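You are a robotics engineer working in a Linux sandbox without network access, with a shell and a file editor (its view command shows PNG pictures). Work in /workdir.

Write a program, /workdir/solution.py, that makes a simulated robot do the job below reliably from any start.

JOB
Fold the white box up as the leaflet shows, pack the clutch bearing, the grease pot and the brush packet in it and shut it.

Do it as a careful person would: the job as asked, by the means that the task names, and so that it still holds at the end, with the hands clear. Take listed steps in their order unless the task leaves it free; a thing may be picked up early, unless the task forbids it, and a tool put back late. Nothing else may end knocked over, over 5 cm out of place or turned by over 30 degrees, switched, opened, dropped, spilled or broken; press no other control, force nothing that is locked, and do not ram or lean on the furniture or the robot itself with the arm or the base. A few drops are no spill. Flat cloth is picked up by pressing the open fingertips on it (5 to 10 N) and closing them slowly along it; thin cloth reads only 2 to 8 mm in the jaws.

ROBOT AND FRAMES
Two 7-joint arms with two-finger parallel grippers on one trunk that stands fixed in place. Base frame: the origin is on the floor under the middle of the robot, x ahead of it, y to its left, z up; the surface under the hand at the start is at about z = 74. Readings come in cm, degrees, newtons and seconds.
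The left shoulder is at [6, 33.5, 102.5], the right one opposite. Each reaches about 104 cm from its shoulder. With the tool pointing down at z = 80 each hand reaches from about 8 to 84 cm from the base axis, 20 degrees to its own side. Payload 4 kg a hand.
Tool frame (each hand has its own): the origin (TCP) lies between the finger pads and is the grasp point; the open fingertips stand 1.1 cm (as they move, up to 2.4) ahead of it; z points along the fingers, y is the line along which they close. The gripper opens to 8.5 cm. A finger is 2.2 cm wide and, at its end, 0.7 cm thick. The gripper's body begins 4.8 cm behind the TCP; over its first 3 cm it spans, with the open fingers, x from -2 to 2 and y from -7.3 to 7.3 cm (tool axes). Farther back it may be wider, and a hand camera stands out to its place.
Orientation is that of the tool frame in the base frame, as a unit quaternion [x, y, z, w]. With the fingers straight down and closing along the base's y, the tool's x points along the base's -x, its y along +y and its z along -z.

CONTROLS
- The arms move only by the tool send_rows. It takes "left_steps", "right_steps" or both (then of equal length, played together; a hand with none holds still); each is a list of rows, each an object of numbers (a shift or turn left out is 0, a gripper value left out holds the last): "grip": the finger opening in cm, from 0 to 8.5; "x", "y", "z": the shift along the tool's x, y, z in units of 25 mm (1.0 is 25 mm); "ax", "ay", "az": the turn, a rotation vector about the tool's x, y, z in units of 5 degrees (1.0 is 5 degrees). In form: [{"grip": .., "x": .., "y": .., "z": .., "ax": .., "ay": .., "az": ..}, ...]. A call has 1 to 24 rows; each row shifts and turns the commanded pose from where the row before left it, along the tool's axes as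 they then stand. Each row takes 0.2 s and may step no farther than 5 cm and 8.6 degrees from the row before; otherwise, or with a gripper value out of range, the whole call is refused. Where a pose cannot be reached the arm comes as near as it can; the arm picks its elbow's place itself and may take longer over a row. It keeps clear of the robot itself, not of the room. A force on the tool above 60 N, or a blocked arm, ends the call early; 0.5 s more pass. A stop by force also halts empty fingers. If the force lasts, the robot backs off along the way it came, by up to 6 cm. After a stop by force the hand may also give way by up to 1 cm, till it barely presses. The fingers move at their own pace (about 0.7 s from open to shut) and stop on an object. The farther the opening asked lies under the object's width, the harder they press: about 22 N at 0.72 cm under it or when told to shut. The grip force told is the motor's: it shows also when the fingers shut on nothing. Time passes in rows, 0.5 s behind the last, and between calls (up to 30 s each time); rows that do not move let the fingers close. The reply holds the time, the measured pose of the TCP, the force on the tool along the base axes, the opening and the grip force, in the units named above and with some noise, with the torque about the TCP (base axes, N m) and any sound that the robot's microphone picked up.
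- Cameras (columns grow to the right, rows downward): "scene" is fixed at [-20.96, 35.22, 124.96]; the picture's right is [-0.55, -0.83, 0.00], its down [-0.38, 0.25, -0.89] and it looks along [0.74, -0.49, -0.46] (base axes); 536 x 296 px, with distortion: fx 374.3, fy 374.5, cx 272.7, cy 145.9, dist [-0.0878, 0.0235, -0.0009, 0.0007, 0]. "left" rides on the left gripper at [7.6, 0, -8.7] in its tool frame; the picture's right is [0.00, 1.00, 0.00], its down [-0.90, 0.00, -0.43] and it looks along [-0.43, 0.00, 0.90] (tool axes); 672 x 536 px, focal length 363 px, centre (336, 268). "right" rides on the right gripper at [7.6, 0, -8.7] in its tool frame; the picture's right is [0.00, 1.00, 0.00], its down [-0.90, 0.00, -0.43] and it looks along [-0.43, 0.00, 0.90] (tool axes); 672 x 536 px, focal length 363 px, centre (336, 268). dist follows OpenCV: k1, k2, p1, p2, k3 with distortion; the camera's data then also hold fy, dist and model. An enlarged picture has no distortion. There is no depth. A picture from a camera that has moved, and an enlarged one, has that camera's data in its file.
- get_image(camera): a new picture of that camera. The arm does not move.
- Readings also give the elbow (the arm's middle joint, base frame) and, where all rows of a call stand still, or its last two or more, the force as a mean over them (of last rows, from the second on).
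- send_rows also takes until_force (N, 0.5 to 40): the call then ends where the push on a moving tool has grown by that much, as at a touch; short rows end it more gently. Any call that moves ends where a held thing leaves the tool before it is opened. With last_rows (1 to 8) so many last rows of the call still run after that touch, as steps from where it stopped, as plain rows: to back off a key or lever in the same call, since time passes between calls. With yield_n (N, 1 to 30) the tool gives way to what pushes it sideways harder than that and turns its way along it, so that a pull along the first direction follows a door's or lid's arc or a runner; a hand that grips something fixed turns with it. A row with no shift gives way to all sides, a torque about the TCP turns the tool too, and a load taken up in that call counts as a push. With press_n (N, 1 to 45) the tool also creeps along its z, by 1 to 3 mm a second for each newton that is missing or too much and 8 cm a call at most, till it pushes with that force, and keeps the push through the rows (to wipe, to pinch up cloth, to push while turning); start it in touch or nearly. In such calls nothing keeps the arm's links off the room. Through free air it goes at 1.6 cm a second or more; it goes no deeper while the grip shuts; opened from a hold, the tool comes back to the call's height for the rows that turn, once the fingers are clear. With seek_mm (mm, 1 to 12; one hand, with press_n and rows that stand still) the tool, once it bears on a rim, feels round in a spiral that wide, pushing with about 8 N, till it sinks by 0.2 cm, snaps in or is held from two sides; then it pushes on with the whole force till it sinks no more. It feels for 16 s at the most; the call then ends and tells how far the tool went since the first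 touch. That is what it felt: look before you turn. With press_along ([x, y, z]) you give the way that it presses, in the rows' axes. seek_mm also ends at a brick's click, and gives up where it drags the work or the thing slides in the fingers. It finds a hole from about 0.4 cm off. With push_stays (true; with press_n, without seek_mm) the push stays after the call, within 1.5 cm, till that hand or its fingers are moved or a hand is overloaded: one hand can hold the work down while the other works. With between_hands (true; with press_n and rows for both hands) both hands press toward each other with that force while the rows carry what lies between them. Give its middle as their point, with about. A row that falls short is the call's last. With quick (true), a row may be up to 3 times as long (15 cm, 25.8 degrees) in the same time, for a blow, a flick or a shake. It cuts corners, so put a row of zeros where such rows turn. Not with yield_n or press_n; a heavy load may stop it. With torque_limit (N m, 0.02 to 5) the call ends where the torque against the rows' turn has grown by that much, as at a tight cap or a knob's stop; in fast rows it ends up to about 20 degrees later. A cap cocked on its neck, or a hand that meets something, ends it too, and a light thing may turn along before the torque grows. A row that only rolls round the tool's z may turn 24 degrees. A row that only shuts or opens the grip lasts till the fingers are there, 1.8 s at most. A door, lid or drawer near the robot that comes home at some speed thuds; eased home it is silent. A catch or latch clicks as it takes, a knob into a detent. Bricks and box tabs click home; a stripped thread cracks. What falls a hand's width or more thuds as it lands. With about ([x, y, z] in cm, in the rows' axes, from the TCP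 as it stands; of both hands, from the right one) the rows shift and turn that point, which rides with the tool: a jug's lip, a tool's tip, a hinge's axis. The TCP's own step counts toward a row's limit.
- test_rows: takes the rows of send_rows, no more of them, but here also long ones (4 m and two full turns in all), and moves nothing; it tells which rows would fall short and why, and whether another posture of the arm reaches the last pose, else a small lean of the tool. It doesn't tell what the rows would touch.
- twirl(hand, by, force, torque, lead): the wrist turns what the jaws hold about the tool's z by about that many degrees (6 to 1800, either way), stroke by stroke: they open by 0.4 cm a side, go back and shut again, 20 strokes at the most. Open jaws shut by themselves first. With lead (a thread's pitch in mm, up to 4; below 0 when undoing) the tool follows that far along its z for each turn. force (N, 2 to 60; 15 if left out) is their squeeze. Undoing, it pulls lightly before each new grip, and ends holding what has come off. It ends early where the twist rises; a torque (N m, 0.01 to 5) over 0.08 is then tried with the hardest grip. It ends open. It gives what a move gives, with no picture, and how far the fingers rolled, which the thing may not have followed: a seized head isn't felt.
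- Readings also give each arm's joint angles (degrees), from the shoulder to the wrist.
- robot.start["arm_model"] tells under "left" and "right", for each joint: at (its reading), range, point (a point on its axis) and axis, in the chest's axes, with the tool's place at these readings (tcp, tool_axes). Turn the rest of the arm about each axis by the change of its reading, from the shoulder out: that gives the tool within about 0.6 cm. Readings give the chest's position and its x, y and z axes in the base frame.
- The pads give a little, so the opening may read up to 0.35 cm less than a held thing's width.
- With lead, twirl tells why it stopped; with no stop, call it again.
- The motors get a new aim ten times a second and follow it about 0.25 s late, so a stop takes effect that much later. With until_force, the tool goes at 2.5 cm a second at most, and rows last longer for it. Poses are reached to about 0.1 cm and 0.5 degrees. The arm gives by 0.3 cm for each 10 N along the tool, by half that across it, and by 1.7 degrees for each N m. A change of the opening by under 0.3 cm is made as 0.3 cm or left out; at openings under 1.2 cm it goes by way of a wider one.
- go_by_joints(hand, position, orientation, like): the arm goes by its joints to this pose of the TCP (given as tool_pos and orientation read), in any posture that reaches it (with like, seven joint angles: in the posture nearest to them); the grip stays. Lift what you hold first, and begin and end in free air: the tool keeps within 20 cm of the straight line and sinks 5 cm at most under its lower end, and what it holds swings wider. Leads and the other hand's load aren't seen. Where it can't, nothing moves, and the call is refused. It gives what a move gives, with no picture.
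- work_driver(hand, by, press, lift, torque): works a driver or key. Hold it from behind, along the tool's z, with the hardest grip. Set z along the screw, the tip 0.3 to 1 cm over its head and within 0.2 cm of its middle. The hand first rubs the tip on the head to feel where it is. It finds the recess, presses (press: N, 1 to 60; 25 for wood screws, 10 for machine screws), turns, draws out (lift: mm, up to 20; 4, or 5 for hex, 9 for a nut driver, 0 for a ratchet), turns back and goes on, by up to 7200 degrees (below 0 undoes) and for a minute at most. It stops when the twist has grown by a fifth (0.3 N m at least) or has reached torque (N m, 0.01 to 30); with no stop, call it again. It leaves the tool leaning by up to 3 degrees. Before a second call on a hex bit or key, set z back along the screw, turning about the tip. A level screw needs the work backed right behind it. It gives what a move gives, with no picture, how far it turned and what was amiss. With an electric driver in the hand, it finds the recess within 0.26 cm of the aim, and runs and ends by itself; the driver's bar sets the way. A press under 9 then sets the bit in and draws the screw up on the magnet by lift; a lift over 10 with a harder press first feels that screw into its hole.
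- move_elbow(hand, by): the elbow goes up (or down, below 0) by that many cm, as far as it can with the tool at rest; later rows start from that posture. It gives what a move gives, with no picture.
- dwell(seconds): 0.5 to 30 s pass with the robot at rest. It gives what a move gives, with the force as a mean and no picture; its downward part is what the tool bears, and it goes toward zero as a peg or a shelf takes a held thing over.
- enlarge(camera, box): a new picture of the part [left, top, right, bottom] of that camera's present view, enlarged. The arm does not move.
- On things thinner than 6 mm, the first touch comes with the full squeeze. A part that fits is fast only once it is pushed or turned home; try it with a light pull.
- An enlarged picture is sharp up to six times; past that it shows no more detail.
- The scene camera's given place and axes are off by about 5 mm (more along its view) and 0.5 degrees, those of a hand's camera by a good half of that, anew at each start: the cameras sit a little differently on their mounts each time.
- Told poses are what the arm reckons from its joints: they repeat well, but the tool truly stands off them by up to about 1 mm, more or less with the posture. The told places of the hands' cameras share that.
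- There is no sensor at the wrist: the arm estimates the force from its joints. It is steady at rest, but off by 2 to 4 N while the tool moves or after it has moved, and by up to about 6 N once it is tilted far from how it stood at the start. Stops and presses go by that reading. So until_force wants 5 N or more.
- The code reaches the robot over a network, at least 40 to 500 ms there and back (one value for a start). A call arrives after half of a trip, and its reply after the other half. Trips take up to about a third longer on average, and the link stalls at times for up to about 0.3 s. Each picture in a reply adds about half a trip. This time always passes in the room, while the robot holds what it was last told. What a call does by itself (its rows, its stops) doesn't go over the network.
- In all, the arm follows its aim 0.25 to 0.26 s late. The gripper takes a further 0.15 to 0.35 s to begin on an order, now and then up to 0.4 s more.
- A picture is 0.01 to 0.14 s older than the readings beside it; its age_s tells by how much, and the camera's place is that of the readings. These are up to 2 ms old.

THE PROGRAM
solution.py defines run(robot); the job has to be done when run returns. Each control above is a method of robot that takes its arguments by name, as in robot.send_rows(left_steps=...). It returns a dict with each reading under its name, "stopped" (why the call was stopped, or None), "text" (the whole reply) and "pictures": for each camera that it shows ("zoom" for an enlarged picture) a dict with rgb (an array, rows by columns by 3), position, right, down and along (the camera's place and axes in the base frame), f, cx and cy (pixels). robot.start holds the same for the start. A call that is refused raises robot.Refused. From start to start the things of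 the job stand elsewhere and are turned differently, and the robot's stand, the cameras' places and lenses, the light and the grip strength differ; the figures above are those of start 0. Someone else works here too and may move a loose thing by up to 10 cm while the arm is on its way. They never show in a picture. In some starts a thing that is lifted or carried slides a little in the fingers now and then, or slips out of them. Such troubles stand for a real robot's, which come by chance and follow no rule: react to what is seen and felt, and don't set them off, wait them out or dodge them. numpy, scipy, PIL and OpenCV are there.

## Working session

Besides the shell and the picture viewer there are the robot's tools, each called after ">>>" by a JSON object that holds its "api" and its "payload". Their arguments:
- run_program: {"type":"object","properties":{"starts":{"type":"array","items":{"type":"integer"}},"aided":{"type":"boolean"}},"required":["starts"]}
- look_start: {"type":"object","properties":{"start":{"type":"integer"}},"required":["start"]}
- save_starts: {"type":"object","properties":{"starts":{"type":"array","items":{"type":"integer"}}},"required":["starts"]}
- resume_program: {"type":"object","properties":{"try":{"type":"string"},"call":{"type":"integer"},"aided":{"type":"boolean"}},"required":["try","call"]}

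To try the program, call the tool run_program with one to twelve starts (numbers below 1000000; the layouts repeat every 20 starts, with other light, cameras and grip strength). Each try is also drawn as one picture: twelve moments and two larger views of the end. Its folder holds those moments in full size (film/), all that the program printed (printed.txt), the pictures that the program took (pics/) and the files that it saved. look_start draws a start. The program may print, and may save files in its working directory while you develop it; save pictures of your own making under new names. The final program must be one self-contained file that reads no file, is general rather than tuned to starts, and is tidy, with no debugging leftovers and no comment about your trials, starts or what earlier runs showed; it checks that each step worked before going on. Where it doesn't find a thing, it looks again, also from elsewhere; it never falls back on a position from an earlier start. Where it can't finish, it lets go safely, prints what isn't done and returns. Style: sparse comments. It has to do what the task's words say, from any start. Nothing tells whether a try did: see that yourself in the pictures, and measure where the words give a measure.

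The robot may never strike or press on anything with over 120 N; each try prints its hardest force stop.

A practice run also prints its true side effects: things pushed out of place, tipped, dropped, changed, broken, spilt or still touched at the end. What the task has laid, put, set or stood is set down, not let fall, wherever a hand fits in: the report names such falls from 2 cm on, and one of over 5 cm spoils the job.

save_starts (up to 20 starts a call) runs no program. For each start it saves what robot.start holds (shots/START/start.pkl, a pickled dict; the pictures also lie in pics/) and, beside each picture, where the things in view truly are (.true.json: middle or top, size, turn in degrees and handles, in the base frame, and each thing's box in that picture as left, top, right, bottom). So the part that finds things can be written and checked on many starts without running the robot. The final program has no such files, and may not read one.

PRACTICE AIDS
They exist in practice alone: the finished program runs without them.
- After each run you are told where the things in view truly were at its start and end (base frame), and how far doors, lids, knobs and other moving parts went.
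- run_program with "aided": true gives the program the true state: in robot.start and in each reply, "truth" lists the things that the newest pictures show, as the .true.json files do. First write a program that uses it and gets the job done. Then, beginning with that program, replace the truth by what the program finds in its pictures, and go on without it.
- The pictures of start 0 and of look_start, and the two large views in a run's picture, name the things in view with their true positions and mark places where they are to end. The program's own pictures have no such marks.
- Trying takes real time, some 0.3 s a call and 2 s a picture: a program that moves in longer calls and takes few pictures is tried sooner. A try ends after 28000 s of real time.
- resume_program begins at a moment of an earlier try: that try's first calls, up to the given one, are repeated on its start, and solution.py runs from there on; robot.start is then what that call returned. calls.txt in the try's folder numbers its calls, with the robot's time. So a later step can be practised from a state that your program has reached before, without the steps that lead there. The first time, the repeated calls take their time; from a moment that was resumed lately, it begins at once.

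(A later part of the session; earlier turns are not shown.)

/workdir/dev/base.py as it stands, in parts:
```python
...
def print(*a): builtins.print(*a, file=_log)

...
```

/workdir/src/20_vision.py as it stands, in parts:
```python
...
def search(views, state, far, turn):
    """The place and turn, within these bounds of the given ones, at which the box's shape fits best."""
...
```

>>> {"api": "run_program", "payload": {"starts": [8,12,2], "aided": true}}

```text
start 8: the program ran to its end; ended at 416 s after 203 calls; force stops 0; side effects: spares box is still touched; spares box front is still touched; spares box inner is still touched; picture: runs/048_start8/film.png
truly, at the start (base frame, cm): white box middle [42.1, -10.0, 74.1], turned -59.0 degrees; clutch bearing middle [33.3, 11.1, 74.9], turned -103.0 degrees; white box inside top [42.3, -9.9, 74.3], turned -59.0 degrees; grease pot middle [41.3, 14.5, 74.9], turned 82.0 degrees; brush packet middle [48.2, 13.5, 74.9], turned 6.0 degrees; red t-shirt middle [59.1, 42.9, 79.3], its own corners (two of the hem, then the upper outer ends) [[68.6, 40.2, 74.2], [63.7, 42.0, 74.1], [68.9, 51.1, 75.3], [66.9, 47.7, 74.4]], the middle of its top edge [56.6, 42.7, 83.3], 11% lying open; white box left lid wing middle [55.1, 8.0, 74.1], turned to 0.0 degrees (shut 90.0, open 0.0); white box left back ear middle [45.9, 3.6, 74.1], turned to 0.0 degrees (shut 90.0, open 0.0); white box right side middle [47.1, -18.4, 74.1], turned to 0.0 degrees (shut 90.0, open 0.0); white box right front ear middle [38.1, -23.7, 74.1], turned to -0.0 degrees (shut 90.0, open 0.0); white box front wall middle [33.3, -15.2, 74.1], turned to -0.0 degrees (shut 90.0, open 0.0); white box lid middle [59.3,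 0.3, 74.1], turned to 0.0 degrees (shut 90.0, open 0.0); white box wall top middle [31.2, -16.5, 74.1], turned to 0.0 degrees (shut 90.0, open 0.0); white box lid flap middle [67.3, 5.0, 74.1], turned to 0.0 degrees (shut 90.0, open 0.0); white box right back ear middle [55.9, -13.1, 74.1], turned to 0.0 degrees (shut 90.0, open 0.0); white box back wall middle [51.0, -4.7, 74.1], turned to -0.0 degrees (shut 90.0, open 0.0)
truly, at the end (base frame, cm): white box middle [45.4, 2.0, 74.1], turned -86.0 degrees; clutch bearing middle [42.2, 28.2, 74.9], turned -103.0 degrees; white box inside top [45.6, 2.0, 74.3], turned -86.0 degrees; brush packet middle [48.2, 21.9, 74.9], turned -90.0 degrees; white box inner wall middle [38.1, 1.5, 78.3], turned to 78.0 degrees (shut 90.0, open 0.0); white box wall top middle [35.9, 1.3, 78.4], turned to 45.2 degrees (shut 90.0, open 0.0); white box front wall middle [36.5, 1.4, 76.1], turned to 69.0 degrees (shut 90.0, open 0.0); white box right back ear middle [53.9, -2.6, 76.1], turned to 82.0 degrees (shut 90.0, open 0.0); white box right front ear middle [38.6, -3.5, 76.1], turned to 102.7 degrees (shut 90.0, open 0.0); white box left front ear middle [37.8, 6.5, 76.1], turned to 102.8 degrees (shut 90.0, open 0.0); white box back wall middle [55.7, 2.8, 74.1], turned to 0.0 degrees (shut 90.0, open 0.0); white box left back ear middle [53.2, 7.8, 76.1], turned to 81.8 degrees (shut 90.0, open 0.0); white box right side middle [46.0, -5.5, 76.3], turned to 92.2 degrees (shut 90.0, open 0.0); white box left side middle [44.9, 9.6, 76.3], turned to 92.2 degrees (shut 90.0, open 0.0); white box lid middle [65.4, 3.5, 74.2], turned to -0.0 degrees (shut 90.0, open 0.0); white box right lid wing middle [66.3, -5.2, 74.2], turned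 to 0.0 degrees (shut 90.0, open 0.0)
truly, parts that move: white box left lid wing turns from 90 (shut) to 0 (open) degrees: 0 at the start, 0 to 0 on the way, 0 at the end; white box left back ear turns from 90 (shut) to 0 (open) degrees: 0 at the start, -66.9 to 146.8 on the way, 81.8 at the end; white box right side turns from 90 (shut) to 0 (open) degrees: 0 at the start, 0 to 154.6 on the way, 92.2 at the end; white box right front ear turns from 90 (shut) to 0 (open) degrees: -0 at the start, -59.4 to 149 on the way, 102.7 at the end; white box front wall turns from 90 (shut) to 0 (open) degrees: -0 at the start, -0 to 90.6 on the way, 69 at the end; white box lid turns from 90 (shut) to 0 (open) degrees: 0 at the start, -0.2 to 0 on the way, -0 at the end; white box wall top turns from 90 (shut) to 0 (open) degrees: 0 at the start, 0 to 142.3 on the way, 45.2 at the end; white box lid flap turns from 90 (shut) to 0 (open) degrees: 0 at the start, 0 to 0 on the way, 0 at the end
Trying to make room: the grease pot is not in the fingers.
Trying to roll the front wall over: the front wall did not lock.
Trying to roll the front wall over: the inner wall is caught.
Trying to roll the front wall over: the inner wall is caught.

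start 12: the program ran to its end; ended at 625 s after 305 calls; force stops 0; side effects: none; picture: runs/048_start12/film.png
truly, at the start (base frame, cm): white box middle [50.3, -3.6, 74.1], turned -108.0 degrees; clutch bearing middle [42.9, 15.3, 74.9], turned -119.0 degrees; white box inside top [50.4, -3.7, 74.3], turned -108.0 degrees; grease pot middle [50.8, 15.9, 74.9], turned 67.0 degrees; brush packet middle [58.0, 12.7, 74.9], turned 4.0 degrees; white box right side middle [47.3, -12.9, 74.1], turned to 0.0 degrees (shut 90.0, open 0.0); white box right front ear middle [37.4, -9.7, 74.1], turned to -0.0 degrees (shut 90.0, open 0.0); white box front wall middle [40.5, -0.5, 74.1], turned to -0.0 degrees (shut 90.0, open 0.0); white box wall top middle [38.2, 0.2, 74.1], turned to 0.0 degrees (shut 90.0, open 0.0); white box right back ear middle [57.1, -16.0, 74.1], turned to 0.0 degrees (shut 90.0, open 0.0); white box inner wall middle [35.9, 1.0, 74.1], turned to 0.0 degrees (shut 90.0, open 0.0); white box back wall middle [60.1, -6.7, 74.1], turned to -0.0 degrees (shut 90.0, open 0.0); white box left front ear middle [43.2, 8.8, 74.1], turned to -0.0 degrees (shut 90.0, open 0.0); white box left side middle [53.2, 5.7, 74.1], turned to 0.0 degrees (shut 90.0, open 0.0); white box left back ear middle [63.0, 2.6, 74.1], turned to 0.0 degrees (shut 90.0, open 0.0); white box right lid wing middle [67.0, -18.1, 74.1], turned to 0.0 degrees (shut 90.0, open 0.0)
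truly, at the end (base frame, cm): white box right lid wing middle [40.9, -2.3, 76.5], turned to 87.4 degrees (shut 90.0, open 0.0); white box right side middle [40.7, -2.7, 76.3], turned to 89.8 degrees (shut 90.0, open 0.0); white box left lid wing middle [40.2, 12.3, 76.5], turned to 87.3 degrees (shut 90.0, open 0.0); white box left side middle [40.0, 12.6, 76.3], turned to 89.6 degrees (shut 90.0, open 0.0); white box lid middle [40.8, 5.0, 78.1], turned to 91.6 degrees (shut 90.0, open 0.0); white box wall top middle [32.5, 4.6, 78.4], turned to 81.6 degrees (shut 90.0, open 0.0); white box back wall middle [48.4, 5.4, 76.3], turned to 90.6 degrees (shut 90.0, open 0.0); white box lid flap middle [33.4, 4.7, 76.1], turned to 97.7 degrees (shut 90.0, open 0.0); white box inner wall middle [32.8, 4.6, 76.4], turned to 97.3 degrees (shut 90.0, open 0.0); white box front wall middle [32.1, 4.6, 76.3], turned to 89.4 degrees (shut 90.0, open 0.0); red t-shirt middle [69.1, 47.9, 79.3], its own corners (two of the hem, then the upper outer ends) [[78.6, 45.2, 74.2], [73.7, 47.0, 74.1], [78.9, 56.1, 75.3], [76.9, 52.7, 74.4]], the middle of its top edge [66.6, 47.7, 83.3], 11% lying open
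truly, parts that move: white box right side turns from 90 (shut) to 0 (open) degrees: 0 at the start, 0 to 154.4 on the way, 89.8 at the end; white box right front ear turns from 90 (shut) to 0 (open) degrees: -0 at the start, -58.8 to 146.6 on the way, 89.5 at the end; white box front wall turns from 90 (shut) to 0 (open) degrees: -0 at the start, -0 to 90.4 on the way, 89.4 at the end; white box wall top turns from 90 (shut) to 0 (open) degrees: 0 at the start, 0 to 98.2 on the way, 81.6 at the end; white box right back ear turns from 90 (shut) to 0 (open) degrees: 0 at the start, -58.8 to 147.4 on the way, 90 at the end; white box inner wall turns from 90 (shut) to 0 (open) degrees: 0 at the start, 0 to 108.2 on the way, 97.3 at the end; white box back wall turns from 90 (shut) to 0 (open) degrees: -0 at the start, -0.2 to 90.6 on the way, 90.6 at the end; white box left front ear turns from 90 (shut) to 0 (open) degrees: -0 at the start, -62.6 to 146.9 on the way, 89.5 at the end
The box is folded, packed and shut.

start 2: the program ran to its end; ended at 701 s after 341 calls; force stops 0; side effects: none; picture: runs/048_start2/film.png
truly, at the start (base frame, cm): white box middle [50.9, 1.6, 74.1], turned -103.0 degrees; clutch bearing middle [42.1, 23.7, 74.9], turned -65.0 degrees; white box inside top [51.0, 1.6, 74.3], turned -103.0 degrees; grease pot middle [51.1, 19.9, 74.9], turned 121.0 degrees; brush packet middle [61.9, 19.5, 74.9], turned -6.0 degrees; white box right side middle [48.8, -7.9, 74.1], turned to 0.0 degrees (shut 90.0, open 0.0); white box right front ear middle [38.5, -5.6, 74.1], turned to -0.0 degrees (shut 90.0, open 0.0); white box front wall middle [40.8, 3.9, 74.1], turned to -0.0 degrees (shut 90.0, open 0.0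); white box wall top middle [38.5, 4.4, 74.1], turned to 0.0 degrees (shut 90.0, open 0.0); red t-shirt middle [69.1, 52.9, 79.3], its own corners (two of the hem, then the upper outer ends) [[78.6, 50.2, 74.2], [73.7, 52.0, 74.1], [78.9, 61.1, 75.3], [76.9, 57.7, 74.4]], the middle of its top edge [66.6, 52.7, 83.3], 11% lying open; white box inner wall middle [36.1, 4.9, 74.1], turned to 0.0 degrees (shut 90.0, open 0.0); white box right back ear middle [58.7, -10.1, 74.1], turned to 0.0 degrees (shut 90.0, open 0.0); white box back wall middle [60.9, -0.6, 74.1], turned to -0.0 degrees (shut 90.0, open 0.0); white box left side middle [53.0, 11.2, 74.1], turned to 0.0 degrees (shut 90.0, open 0.0); white box left front ear middle [42.8, 13.4, 74.1], turned to -0.0 degrees (shut 90.0, open 0.0); white box left back ear middle [62.9, 8.9, 74.1], turned to 0.0 degrees (shut 90.0, open 0.0)
truly, at the end (base frame, cm): white box middle [40.6, 11.2, 74.1], turned -91.0 degrees; white box inside top [40.8, 11.2, 74.3], turned -91.0 degrees; white box left lid wing middle [41.0, 18.5, 76.4], turned to 87.3 degrees (shut 90.0, open 0.0); white box left side middle [40.8, 18.9, 76.3], turned to 89.3 degrees (shut 90.0, open 0.0); white box right lid wing middle [40.7, 4.0, 76.4], turned to 87.3 degrees (shut 90.0, open 0.0); white box right side middle [40.5, 3.6, 76.3], turned to 89.6 degrees (shut 90.0, open 0.0); white box lid middle [41.1, 11.2, 78.0], turned to 91.7 degrees (shut 90.0, open 0.0); white box wall top middle [32.8, 11.4, 78.4], turned to 80.4 degrees (shut 90.0, open 0.0); white box back wall middle [48.8, 11.1, 76.3], turned to 90.6 degrees (shut 90.0, open 0.0); white box inner wall middle [33.2, 11.4, 76.4], turned to 98.5 degrees (shut 90.0, open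 0.0); white box lid flap middle [33.7, 11.4, 76.1], turned to 96.9 degrees (shut 90.0, open 0.0); white box front wall middle [32.5, 11.4, 76.3], turned to 89.4 degrees (shut 90.0, open 0.0); red t-shirt middle [69.1, 52.9, 79.3], its own corners (two of the hem, then the upper outer ends) [[78.6, 50.2, 74.2], [73.7, 52.0, 74.1], [78.9, 61.1, 75.3], [76.9, 57.7, 74.4]], the middle of its top edge [66.6, 52.7, 83.3], 11% lying open
truly, parts that move: white box right side turns from 90 (shut) to 0 (open) degrees: 0 at the start, 0 to 150.9 on the way, 89.6 at the end; white box right front ear turns from 90 (shut) to 0 (open) degrees: -0 at the start, -46.6 to 146.5 on the way, 89.5 at the end; white box front wall turns from 90 (shut) to 0 (open) degrees: -0 at the start, -0 to 90.6 on the way, 89.4 at the end; white box wall top turns from 90 (shut) to 0 (open) degrees: 0 at the start, 0 to 98.2 on the way, 80.4 at the end; white box inner wall turns from 90 (shut) to 0 (open) degrees: 0 at the start, 0 to 108.6 on the way, 98.5 at the end; white box right back ear turns from 90 (shut) to 0 (open) degrees: 0 at the start, -46.6 to 148.2 on the way, 90 at the end; white box back wall turns from 90 (shut) to 0 (open) degrees: -0 at the start, -0.1 to 90.7 on the way, 90.6 at the end; white box left side turns from 90 (shut) to 0 (open) degrees: 0 at the start, 0 to 154.6 on the way, 89.3 at the end
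Trying to roll the front wall over: the front wall did not lock.
Trying to shut the lid: the lid did not stay flush with its wings inside.
The box is folded, packed and shut.
```

```bash
cd /workdir && cat > dev/key.sh <<'EOF'
#!/bin/bash
# only the telling lines of a run's log
n=$(ls /workdir/runs | sort -n | tail -1 | cut -d_ -f1)
for d in /workdir/runs/${1:-$n}_*; do echo "#### $d"; python3 - $d/log.txt <<'PY'
import sys,re
out=[];arcs=[];step=''
for l in open(sys.argv[1]):
    l=re.sub(' +',' ',l.strip())
    if l.startswith('=='): step=l; continue
    m=re.search(r'see#\d+ (far )?\[([^\]]*)\] sh ([\d.]+)',l)
    if m:
        e=[float(x) for x in m[2].split()]
        bad=float(m[3])<.55 or (abs(e[0])<20 and (max(map(abs,e[:2]))>.27 or abs(e[2])>1.1))
        pairs=re.findall(r'(\w+) (-?\d+)/(-?\d+)',l)
        if bad or any(abs(int(a)-int(b))>13 and b!='-99' for _,a,b in pairs) or 'lid' in l: out.append(l[:130])
    elif ' arc ' in l: arcs.append(re.search(r'F\[[^\]]*\]',l)[0])
    elif re.search(r' rel [LR]',l) and 'FW' not in l: arcs[-1:]=[(arcs or [''])[-1]+' '+' '.join(x for x in re.findall(r'\w+=\d+',l) if int(x.split('=')[1])<35)]
    elif 'TROUBLE' in l: out+= [step,l[:230]]
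    elif re.search(r'note#|! off|refused|^site|slid|END| top |lifted|squeezed|unroll|click|duck|creased',l) or ('! stopped' in l and 'left the tool' not in l): out.append(l[:150])
print('\n'.join(out)); print('arcs:',' | '.join(arcs))
PY
done
EOF
chmod +x dev/key.sh; dev/key.sh
```

```text
#### /workdir/runs/048_start12
site [50.24 5.32] blocked 0.0
86 slid R[3.9 -0.0 0.3] F[-4 -2 10] box[0.7 -0.9]-10
99 slid R[3.8 0.2 0.3] F[-4 -0 8] box[0.1 0.4]-5
111 slid R[3.9 0.2 0.3] F[-6 2 10] box[-0.1 0.4]-3
205 see#98 [-0.07 -0. 0.3 ] sh 0.51 LS 96/93 LFE -24/-34 LBE -37/-34
205 see#98 far [-0.07 -0. 0.3 ] sh 0.51 LS 96/93 LFE -24/-34 LBE -37/-34
205 see#98 far [-0.07 -0. 0.3 ] sh 0.51 LS 96/93 LFE -24/-34 LBE -37/-34
209 see#100 [-0.06 0.01 0.36] sh 0.47
209 see#100 far [-0.06 0.01 0.36] sh 0.47
209 see#100 far [-0.06 0.01 0.36] sh 0.47
242 see#114 [-0.01 0.01 -0.39] sh 0.53
242 see#114 far [-0.01 0.01 -0.39] sh 0.53
242 see#114 far [-0.01 0.01 -0.39] sh 0.53
288 duck L[-17.7 -0.1 1.3] F[-9 2 -0] FW=6 IW=8 WT=8 box[0.3 -0.1]-1
310 creased L[-8.1 0.0 3.8] F[2 -2 5] FW=85 IW=10 LFE=89 LS=90 RFE=90 RS=90 WT=94 box[-0.1 -0.0]0
328 drag 0.95 L[-7.8 0.1 1.3] F[-5 -3 24] FW=90 IW=100 LFE=90 LS=90 RFE=90 RS=90 WT=80 box[0.0 -0.0]0 heard: click, click
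564 top 0.27 L[9.6 7.3 10.1] F[6 0 1] BW=78 LLW=89 lid=-13 box[-0.5 -0.1]1
570 lifted L[15.9 16.1 16.0] F[-1 0 -1] BW=35 LLW=52 box[0.1 -0.2]-0
589 squeezed L[0.6 4.5 11.9] F[4 4 1] R[-1.3 -8.1 10.4] F[-6 -1 -1] LLW=97 LS=90 lid=37 LF=98 RLW=93 RS=90 box[0.7 0.1]-0 t2
600 unroll L[-2.1 3.6 8.5] F[1 2 2] BW=91 LLW=87 LS=90 lid=68 LF=98 RLW=87 box[-0.4 -0.3]3
624 see#305 [ 0.02 -0.28 -0.43] sh 0.59 lid 88/92 LLW 88/87 RLW 88/87
624 END BW=91 LBE=90 LFE=90 LLW=87 LS=90 lid=92 RBE=90 RFE=90 RLW=87 RS=90 WT=82 box[-0.0 0.3]0
arcs: F[-3 9 3] RS=24 | F[1 10 5] LS=23 | F[-2 -2 1] RLW=15 | F[-1 0 -0] LLW=17 | F[-0 0 0] LF=22
#### /workdir/runs/048_start2
site [50.84 11.59] blocked 89.0
86 slid R[4.0 -0.1 0.2] F[-2 -4 11] box[0.9 -1.2]-8
98 slid R[3.8 0.1 0.3] F[-4 -1 11] box[0.0 0.3]-4
226 see#107 [ 0.02 -0.16 0.19] sh 0.52
226 see#107 far [ 0.02 -0.16 0.19] sh 0.52
226 see#107 far [ 0.02 -0.16 0.19] sh 0.52
274 duck L[-17.7 -0.1 1.3] F[-6 2 3] FW=5 IW=9 WT=9 box[0.1 -0.2]0
296 creased L[-8.0 0.0 3.9] F[2 -1 6] FW=84 IW=12 LFE=90 LS=89 RFE=90 RS=89 WT=90 box[-0.2 -0.0]0
== 7 roll the front wall over, call 130, t 280
317 TROUBLE the front wall did not lock L[-9.0 -0.9 14.0] F[1 -0 -0] R[3.3 0.1 0.7] F[-4 4 43] FW=50 IW=42 LBE=81 LFE=87 LS=90 RBE=83 RFE=87 RS=90 WT=56 box[-0.1 0.0]0
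359 drag 0.92 L[-7.9 -0.1 1.4] F[-5 -2 23] FW=90 IW=101 LFE=90 LS=90 RFE=90 RS=90 WT=80 box[-0.1 -0.3]1 heard: click, click
382 see#182 [ 0.03 -0.18 -0.06] sh 0.41
382 see#182 far [ 0.02 -0.2 0.02] sh 0.46
382 see#182 far [ -8.65 0.56 -10.28] sh 0.07
606 top 0.29 L[9.8 7.3 10.1] F[10 4 -1] BW=91 LLW=89 lid=-40 box[-0.9 0.0]1 t1
611 lifted L[16.0 15.9 16.0] F[2 -1 2] BW=39 LLW=52 box[0.0 -0.1]0
630 squeezed L[0.6 4.6 11.9] F[1 5 -1] R[-1.2 -8.0 10.6] F[-3 -4 3] BW=91 LLW=102 LS=89 lid=38 LF=97 RLW=91 RS=90 box[0.2 0.7]-2 t2
639 unroll L[-2.0 3.6 8.5] F[1 -0 1] BW=91 LLW=86 LS=89 lid=68 LF=97 RLW=87 box[-0.8 -0.4]-1
664 see#325 [ 0.15 -0.21 -0.26] sh 0.61 lid 84/92 LLW 88/87 RLW 88/87
== 16 shut the lid, call 290, t 587
664 TROUBLE the lid did not stay flush with its wings inside L[2.4 16.6 20.0] F[2 0 0] R[3.0 -15.4 20.1] F[-1 -1 0] BW=91 IW=98 LBE=90 LFE=90 LLW=87 LS=89 lid=92 RFE=90 RLW=87 RS=90 WT=80 box[-0.2 0.2]0
700 see#341 [ 0.14 -0.29 -0.16] sh 0.61
700 see#341 [ 0.14 -0.29 -0.16] sh 0.59 lid 88/92 LLW 88/87 RLW 88/87
700 END BW=91 IW=98 LBE=90 LFE=90 LLW=87 LS=89 lid=92 RFE=90 RLW=87 RS=90 WT=80 box[-0.1 0.3]0
arcs: F[-1 9 5] RS=22 | F[1 8 6] LS=25 | F[-1 10 5] RLW=18 | F[1 -0 0] LLW=18 | F[6 -1 3] LF=27
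#### /workdir/runs/048_start8
site [45.1 2.08] blocked 0.0
== 1 make room, call 7, t 20
31 TROUBLE the grease pot is not in the fingers L[40.9 14.8 0.5] F[1 1 -3] R[32.0 -19.8 30.0] F[0 0 -1] box[42.1 -10.0]31
104 slid R[3.8 0.1 0.2] F[-4 -2 12] box[-1.7 -2.0]14
108 see#60 [ 0.52 1.17 -9.37] sh 0.07
122 slid R[3.8 0.2 0.3] F[-4 0 10] box[-0.7 -0.2]7
135 slid R[3.7 0.2 0.3] F[-4 0 9] box[-0.2 0.1]3
258 see#127 [-0.08 0.01 0.25] sh 0.51
258 see#127 far [-0.08 0.01 0.25] sh 0.51
258 see#127 far [-0.08 0.01 0.25] sh 0.51
303 duck L[-17.7 -0.1 1.3] F[-4 1 -2] FW=6 IW=8 WT=9 box[0.2 -0.1]0
325 creased L[-8.0 0.1 3.8] F[1 -2 3] FW=84 IW=10 LFE=89 LS=90 RFE=89 RS=90 WT=94 box[0.1 -0.0]-0
== 7 roll the front wall over, call 150, t 309
346 TROUBLE the front wall did not lock L[-9.0 -1.0 13.9] F[2 -1 -3] R[3.7 -0.0 0.8] F[-3 3 44] FW=50 IW=55 LBE=82 LFE=87 LS=90 RBE=82 RFE=87 RS=90 WT=56 box[0.1 -0.1]-0
371 see#182 [ 0.03 -0.23 0.46] sh 0.52 FW 45/50
371 see#182 far [ 0.03 -0.23 0.46] sh 0.52 FW 45/50
371 see#182 far [ 0.03 -0.23 0.46] sh 0.52 FW 45/50
== 7 roll the front wall over, call 150, t 309
379 TROUBLE the inner wall is caught L[-7.9 0.2 3.5] F[-25 -4 31] R[3.5 -0.2 0.8] F[-3 4 43] FW=43 IW=-33 LBE=82 LFE=90 LS=90 RBE=82 RFE=91 RS=90 WT=142 box[0.1 -0.2]1
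406 see#200 [-0.49 0.04 -0.01] sh 0.32 FW 39/25
406 see#200 far [-1.05 -0.29 -0.13] sh 0.38 FW 44/25
406 see#200 far [-1.05 -0.29 -0.13] sh 0.38 FW 44/25
== 7 roll the front wall over, call 150, t 309
416 TROUBLE the inner wall is caught L[-6.5 0.1 3.6] F[-8 -9 29] R[4.4 -0.2 0.8] F[-5 4 43] FW=69 IW=78 LBE=82 LFE=103 LS=92 RBE=82 RFE=103 RS=92 WT=45 box[1.1 -0.2]0
arcs: F[-2 10 4] RS=24 | F[-0 11 5] LS=24
```

```bash
cd /workdir; wc -l src/*.py; cat src/10_motion.py
```

```text
  189 src/10_motion.py
  206 src/20_vision.py
   54 src/30_ways.py
  591 src/40_job.py
   50 src/90_dev.py
 1090 total
"""Folds the flat white box, packs three things in it and shuts it. Lengths are in cm, angles in degrees."""
import re
from contextlib import suppress

import cv2
import numpy as np
from scipy.ndimage import distance_transform_edt, uniform_filter1d
from scipy.optimize import least_squares
from scipy.spatial.transform import Rotation as Rot

A = np.array
X, Y, Z = np.eye(3)
norm = np.linalg.norm
HANDS = ('left', 'right')
SHOULDERS = {'left': A([6, 33.5, 102.5]), 'right': A([6, -33.5, 102.5])}
POSTURE = [0, 20, 0, 80, 0, 80, 0]
TABLE, WRIST = 74., 30.95


class Trouble(Exception):
    """A step did not work out."""


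def rot(axis, deg):
    return Rot.from_rotvec(A(axis, float) / norm(axis) * np.radians(deg)).as_matrix()


def cs(deg):
    return np.cos(np.radians(deg)), np.sin(np.radians(deg))


def azimuth(v):
    return np.degrees(np.arctan2(v[1], v[0]))


def tool(az=0, lean=0, toward=X):
    """Fingers down, camera toward azimuth az, the hand leaning toward a level direction."""
    return rot(np.cross(Z, toward), lean) @ rot(Z, az) * [1, -1, -1]


def ahead(gap):
    """How far the fingertips stand ahead of the TCP."""
    return float(np.interp(gap, [0, 2, 4, 6, 8.5], [2.4, 2.33, 2.13, 1.8, 1.1]))


class Arms:
    """Moves fingertips in a work frame on the table. The frame may be mirrored, so that one way serves either hand:
    'own' is the hand on the frame's +y side."""

    def __init__(self, robot):
        self.robot, self.last, self.clicks = robot, dict(robot.start), 0
        self.cmd = {h: self.pose(h) for h in HANDS}
        self.gap = {h: min(8.5, self.last[h + '_finger_gap']) for h in HANDS}
        self.frame()

    def frame(self, x=0, y=0, yaw=0, side=1):
        self.yaw, self.side, self.flip = yaw, side, [1, side, 1]
        self.origin, self.axes = A([x, y, TABLE]), rot(Z, yaw) * self.flip
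        self.own, self.other = HANDS[::side]

    def pose(self, h):
        return A(self.last[h + '_tool_pos'], float), Rot.from_quat(self.last[h + '_orientation']).as_matrix()

    def force(self, h):
        return self.axes.T @ A(self.last[h + '_ft_force'], float)

    def opening(self, h):
        return self.last[h + '_finger_gap']

    def local(self, h):
        """The measured fingertip and tool axes in the work frame."""
        p, R = self.pose(h)
        return self.axes.T @ (p + R[:, 2] * ahead(self.gap[h]) - self.origin), self.axes.T @ R * self.flip

    def world(self, h, tip, R, gap):
        """The TCP's pose for this fingertip; the hand leans as far as it must to keep its wrist within reach."""
        tip, R = self.origin + self.axes @ A(tip, float), self.axes @ R * self.flip
        for _ in range(30):
            arm = tip - R[:, 2] * (ahead(gap) + WRIST) - SHOULDERS[h]
            if 26.5 < norm(arm) < 71:
                break
            R = rot(np.cross(R[:, 2], arm), np.sign(norm(arm) - 50)) @ R
        return tip - R[:, 2] * ahead(gap), R

    def send(self, steps, **options):
        self.last.update(self.robot.send_rows(**{h + '_steps': rows for h, rows in steps.items()}, **options))
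        self.clicks += ''.join(re.findall(r'heard:.*', self.last['text'])).count('click')
        notes(self)  #D
        if self.last['stopped']:
            self.cmd = {h: self.pose(h) for h in HANDS}
        elif 'out of reach' in self.last['text']:
            self.cmd = {h: self.pose(h) for h in HANDS}
            return 'a pose is out of reach'
        return self.last['stopped']

    @staticmethod
    def count(start, end, step):
        turn = np.degrees(Rot.from_matrix(start[1].T @ end[1]).magnitude())
        return int(max(1, np.ceil(norm(end[0] - start[0]) / step), np.ceil(turn / 8.4)))

    @staticmethod
    def rows(start, end, gap, n):
        (p0, R0), (p1, R1) = start, end
        turn = Rot.from_matrix(R0.T @ R1).as_rotvec() / n
        shifts = [(R0 @ Rot.from_rotvec(turn * i).as_matrix()).T @ (p1 - p0) / n for i in range(n)]
        return [dict(zip(('x', 'y', 'z', 'ax', 'ay', 'az', 'grip'), map(float, [*d / 2.5, *np.degrees(turn) / 5, gap]))) for d in shifts]

    def goals(self, h, way):
        """A way is a list of (tip, axes[, step[, gap]]); step and gap also hold for the points that follow."""
        out, step, gap = [], 4.8, self.gap[h]
        for tip, R, *more in way:
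            step, gap = (*more, *(step, gap)[len(more):])
            out.append((self.world(h, tip, R, gap), step, gap))
        return out

    def move(self, ways, loaded=False, carrying=False, **options):
        """The hands pass their points in step. Tells whether the touch asked for ended the move."""
        goals = {h: self.goals(h, way) for h, way in ways.items()}
        total, first = max(map(len, goals.values())), 0
        goals = {h: g + g[-1:] * (total - len(g)) for h, g in goals.items()}
        for _ in range(8):
            at, steps, owner = dict(self.cmd), {h: [] for h in goals}, []
            for k in range(first, total):
                n = max(self.count(at[h], *g[k][:2]) for h, g in goals.items())
                owner += [k] * n
                for h, g in goals.items():
                    steps[h] += self.rows(at[h], g[k][0], g[k][2], n)
                    at[h], self.gap[h] = g[k][0], g[k][2]
            for i in range(0, len(owner), 24):
                why = self.send({h: rows[i:i + 24] for h, rows in steps.items()}, **options)
                if why:
                    break
            if not why:
                break
            if 'as was asked' in why:
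                return True
            dbg('  ! stopped', why[:110])  #D
            if carrying or 'left the tool' not in why:
                raise Trouble(why.split(';')[0])
            # Card that slides over the pads is no lost load: go on from there.
            row = re.search(r'row (\d+)', why)
            first = owner[min(i + (int(row[1]) - 1 if row else 0), len(owner) - 1)]
        else:
            raise Trouble('the move keeps being stopped')
        misses = {h: norm(self.pose(h)[0] - at[h][0]) * (not loaded) for h in ways}
        for h, miss in misses.items():
            if miss > .3: dbg('  ! off', h, round(miss, 2), self.last[h + '_joint angles'], [l for l in self.last['text'].split('\n') if not re.match('left|right|chest|time', l)])  #D
            self.cmd[h] = self.pose(h) if miss > .3 else at[h]
        if max(misses.values()) > 2:
            raise Trouble('a hand did not get there')
        return False

    def go(self, h, *way, **options):
        return self.move({h: way}, **options)

    def swing(self, h, tip, az=0, gap=0):
        """A way to an upright pose; the wrist turns round the side that its last joint allows."""
        start, R = self.local(h)
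        wound = self.last[h + '_joint angles'][6] * (-1 if h == self.own else 1)
        now = (azimuth(R[:, 0]) - wound + 180) % 360 - 180 + wound
        n = int(abs(az - now) // 100) + 1
        return [(start + (A(tip) - start) * k / n, tool(now + (az - now) * k / n), 4.8, gap) for k in range(1, n + 1)]

    def settle(self, h, tip):
        """Takes a raised arm to this place with its elbow up and its joints far from their stops."""
        p, R = self.world(h, tip, tool(), self.gap[h])
        try:
            self.last.update(self.robot.go_by_joints(hand=h, position=p.tolist(), orientation=Rot.from_matrix(R).as_quat().tolist(), like=POSTURE))
            self.cmd[h] = self.pose(h)
            dbg('settled', h, self.last['time'], self.last[h + '_joint angles'], self.last['stopped'])  #D
        except self.robot.Refused as e:
            dbg('refused', h, e)  #D
            self.go(h, *self.swing(h, tip))

    def shift(self, h, by, n):
        return [dict(zip('xyz', map(float, self.pose(h)[1].T @ self.axes @ by / 2.5 / n)))] * n

    def press(self, h, newtons, rows):
        down = [float(x) for x in -self.pose(h)[1][2]]
        if self.send({h: rows}, press_n=newtons, press_along=down, push_stays=True):
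            raise Trouble(self.last['stopped'].split(';')[0])

    def rise(self, h, by):
        """Lifts a hand straight up; in free air its measured pose is its commanded one."""
        self.send({h: self.shift(h, by * Z, 4) + [{}]})
        self.cmd[h] = self.pose(h)

    def wait(self, seconds):
        self.last.update(self.robot.dwell(seconds=seconds))
```

```bash
cd /workdir; cat src/30_ways.py
```

```text
# Fingertip poses in the box's frame: x toward the lid, y toward the own hand, z up from the table.

def finger(R, d):
    """How far the shut fingers' ends stand out from their middle along d."""
    x, y, z = R.T @ d
    return max(1.1 * abs(x) + .75 * abs(y), .7 * abs(x) + 1.3 * abs(y) - .9 * z)


def ray(deg, out=X):
    """The direction of a panel that lay along 'out' and has been raised by this angle."""
    return out * cs(deg)[0] + Z * cs(deg)[1]


def behind(crease, out, r, deg, R):
    """The shut fingertip against the outer face of a panel, r from its crease."""
    n = ray(deg - 90, out)
    return crease + CARD / 2 * Z + r * ray(deg, out) + n * (CARD / 2 + finger(R, -n)), R, 1


def rolling(wall, roll, r, lean, gap=None):
    """The far fingertip on the inner wall, r from its crease; with no gap given, the near one behind the front wall."""
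    R, foot = tool(90, lean, -X), A([-END_U, 0, CARD / 2])
    far, n, back = R[:, 1], ray(wall + roll - 90, -X), ray(wall - 90, -X)
    stand = max(-n @ (far * y - R[:, 2] * z) for y, z in ((0, 0), (.75, 0), (1.2, .65)))
    p = foot + 4.25 * ray(wall, -X) + .65 * ray(wall + min(90, roll * .85), -X) + r * ray(wall + roll, -X) + (stand + CARD / 2) * n
    if gap is None:
        gap = (CARD / 2 - (p - foot) @ back) / -(far @ back)
    return p - far * gap / 2, R, 1, gap


def on_lid(lid, r, v=0):
    """A point on the outside of the lid, r from its crease, and the normal there; the back wall stands."""
    return A([END_U, v, CARD / 2 + 4.2]) + r * ray(90 + lid) + ray(lid) * CARD / 2, ray(lid)


def pushing(lid, r, v, R):
    p, n = on_lid(lid, r, v)
    return p + n * finger(R, -n), R, 1.5


def straddling(lid, out, depth, inner=2.3):
    """One fingertip on the lid, the other beside its wing: 'out' from the middle and 'depth' under the lid."""
    p, n = on_lid(lid, 11, inner)
    gap = float(np.hypot(out - inner, depth))
    R = rot(Y, min(45, 90 - lid)) @ tool(0, np.degrees(np.arctan2(depth, out - inner)), Y)
    return p + n * 1.1 * abs(R[:, 0] @ n) - R[:, 1] * gap / 2, R, 1, gap


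def guiding(lid, out):
    """The other hand's shut fingers beside the other wing."""
    p, n = on_lid(lid, 10.5, -out - 1.1)
    return p - 4 * n, rot(Y, min(40, 90 - lid)) @ tool(-90, 16, -Y), 1, 0
```

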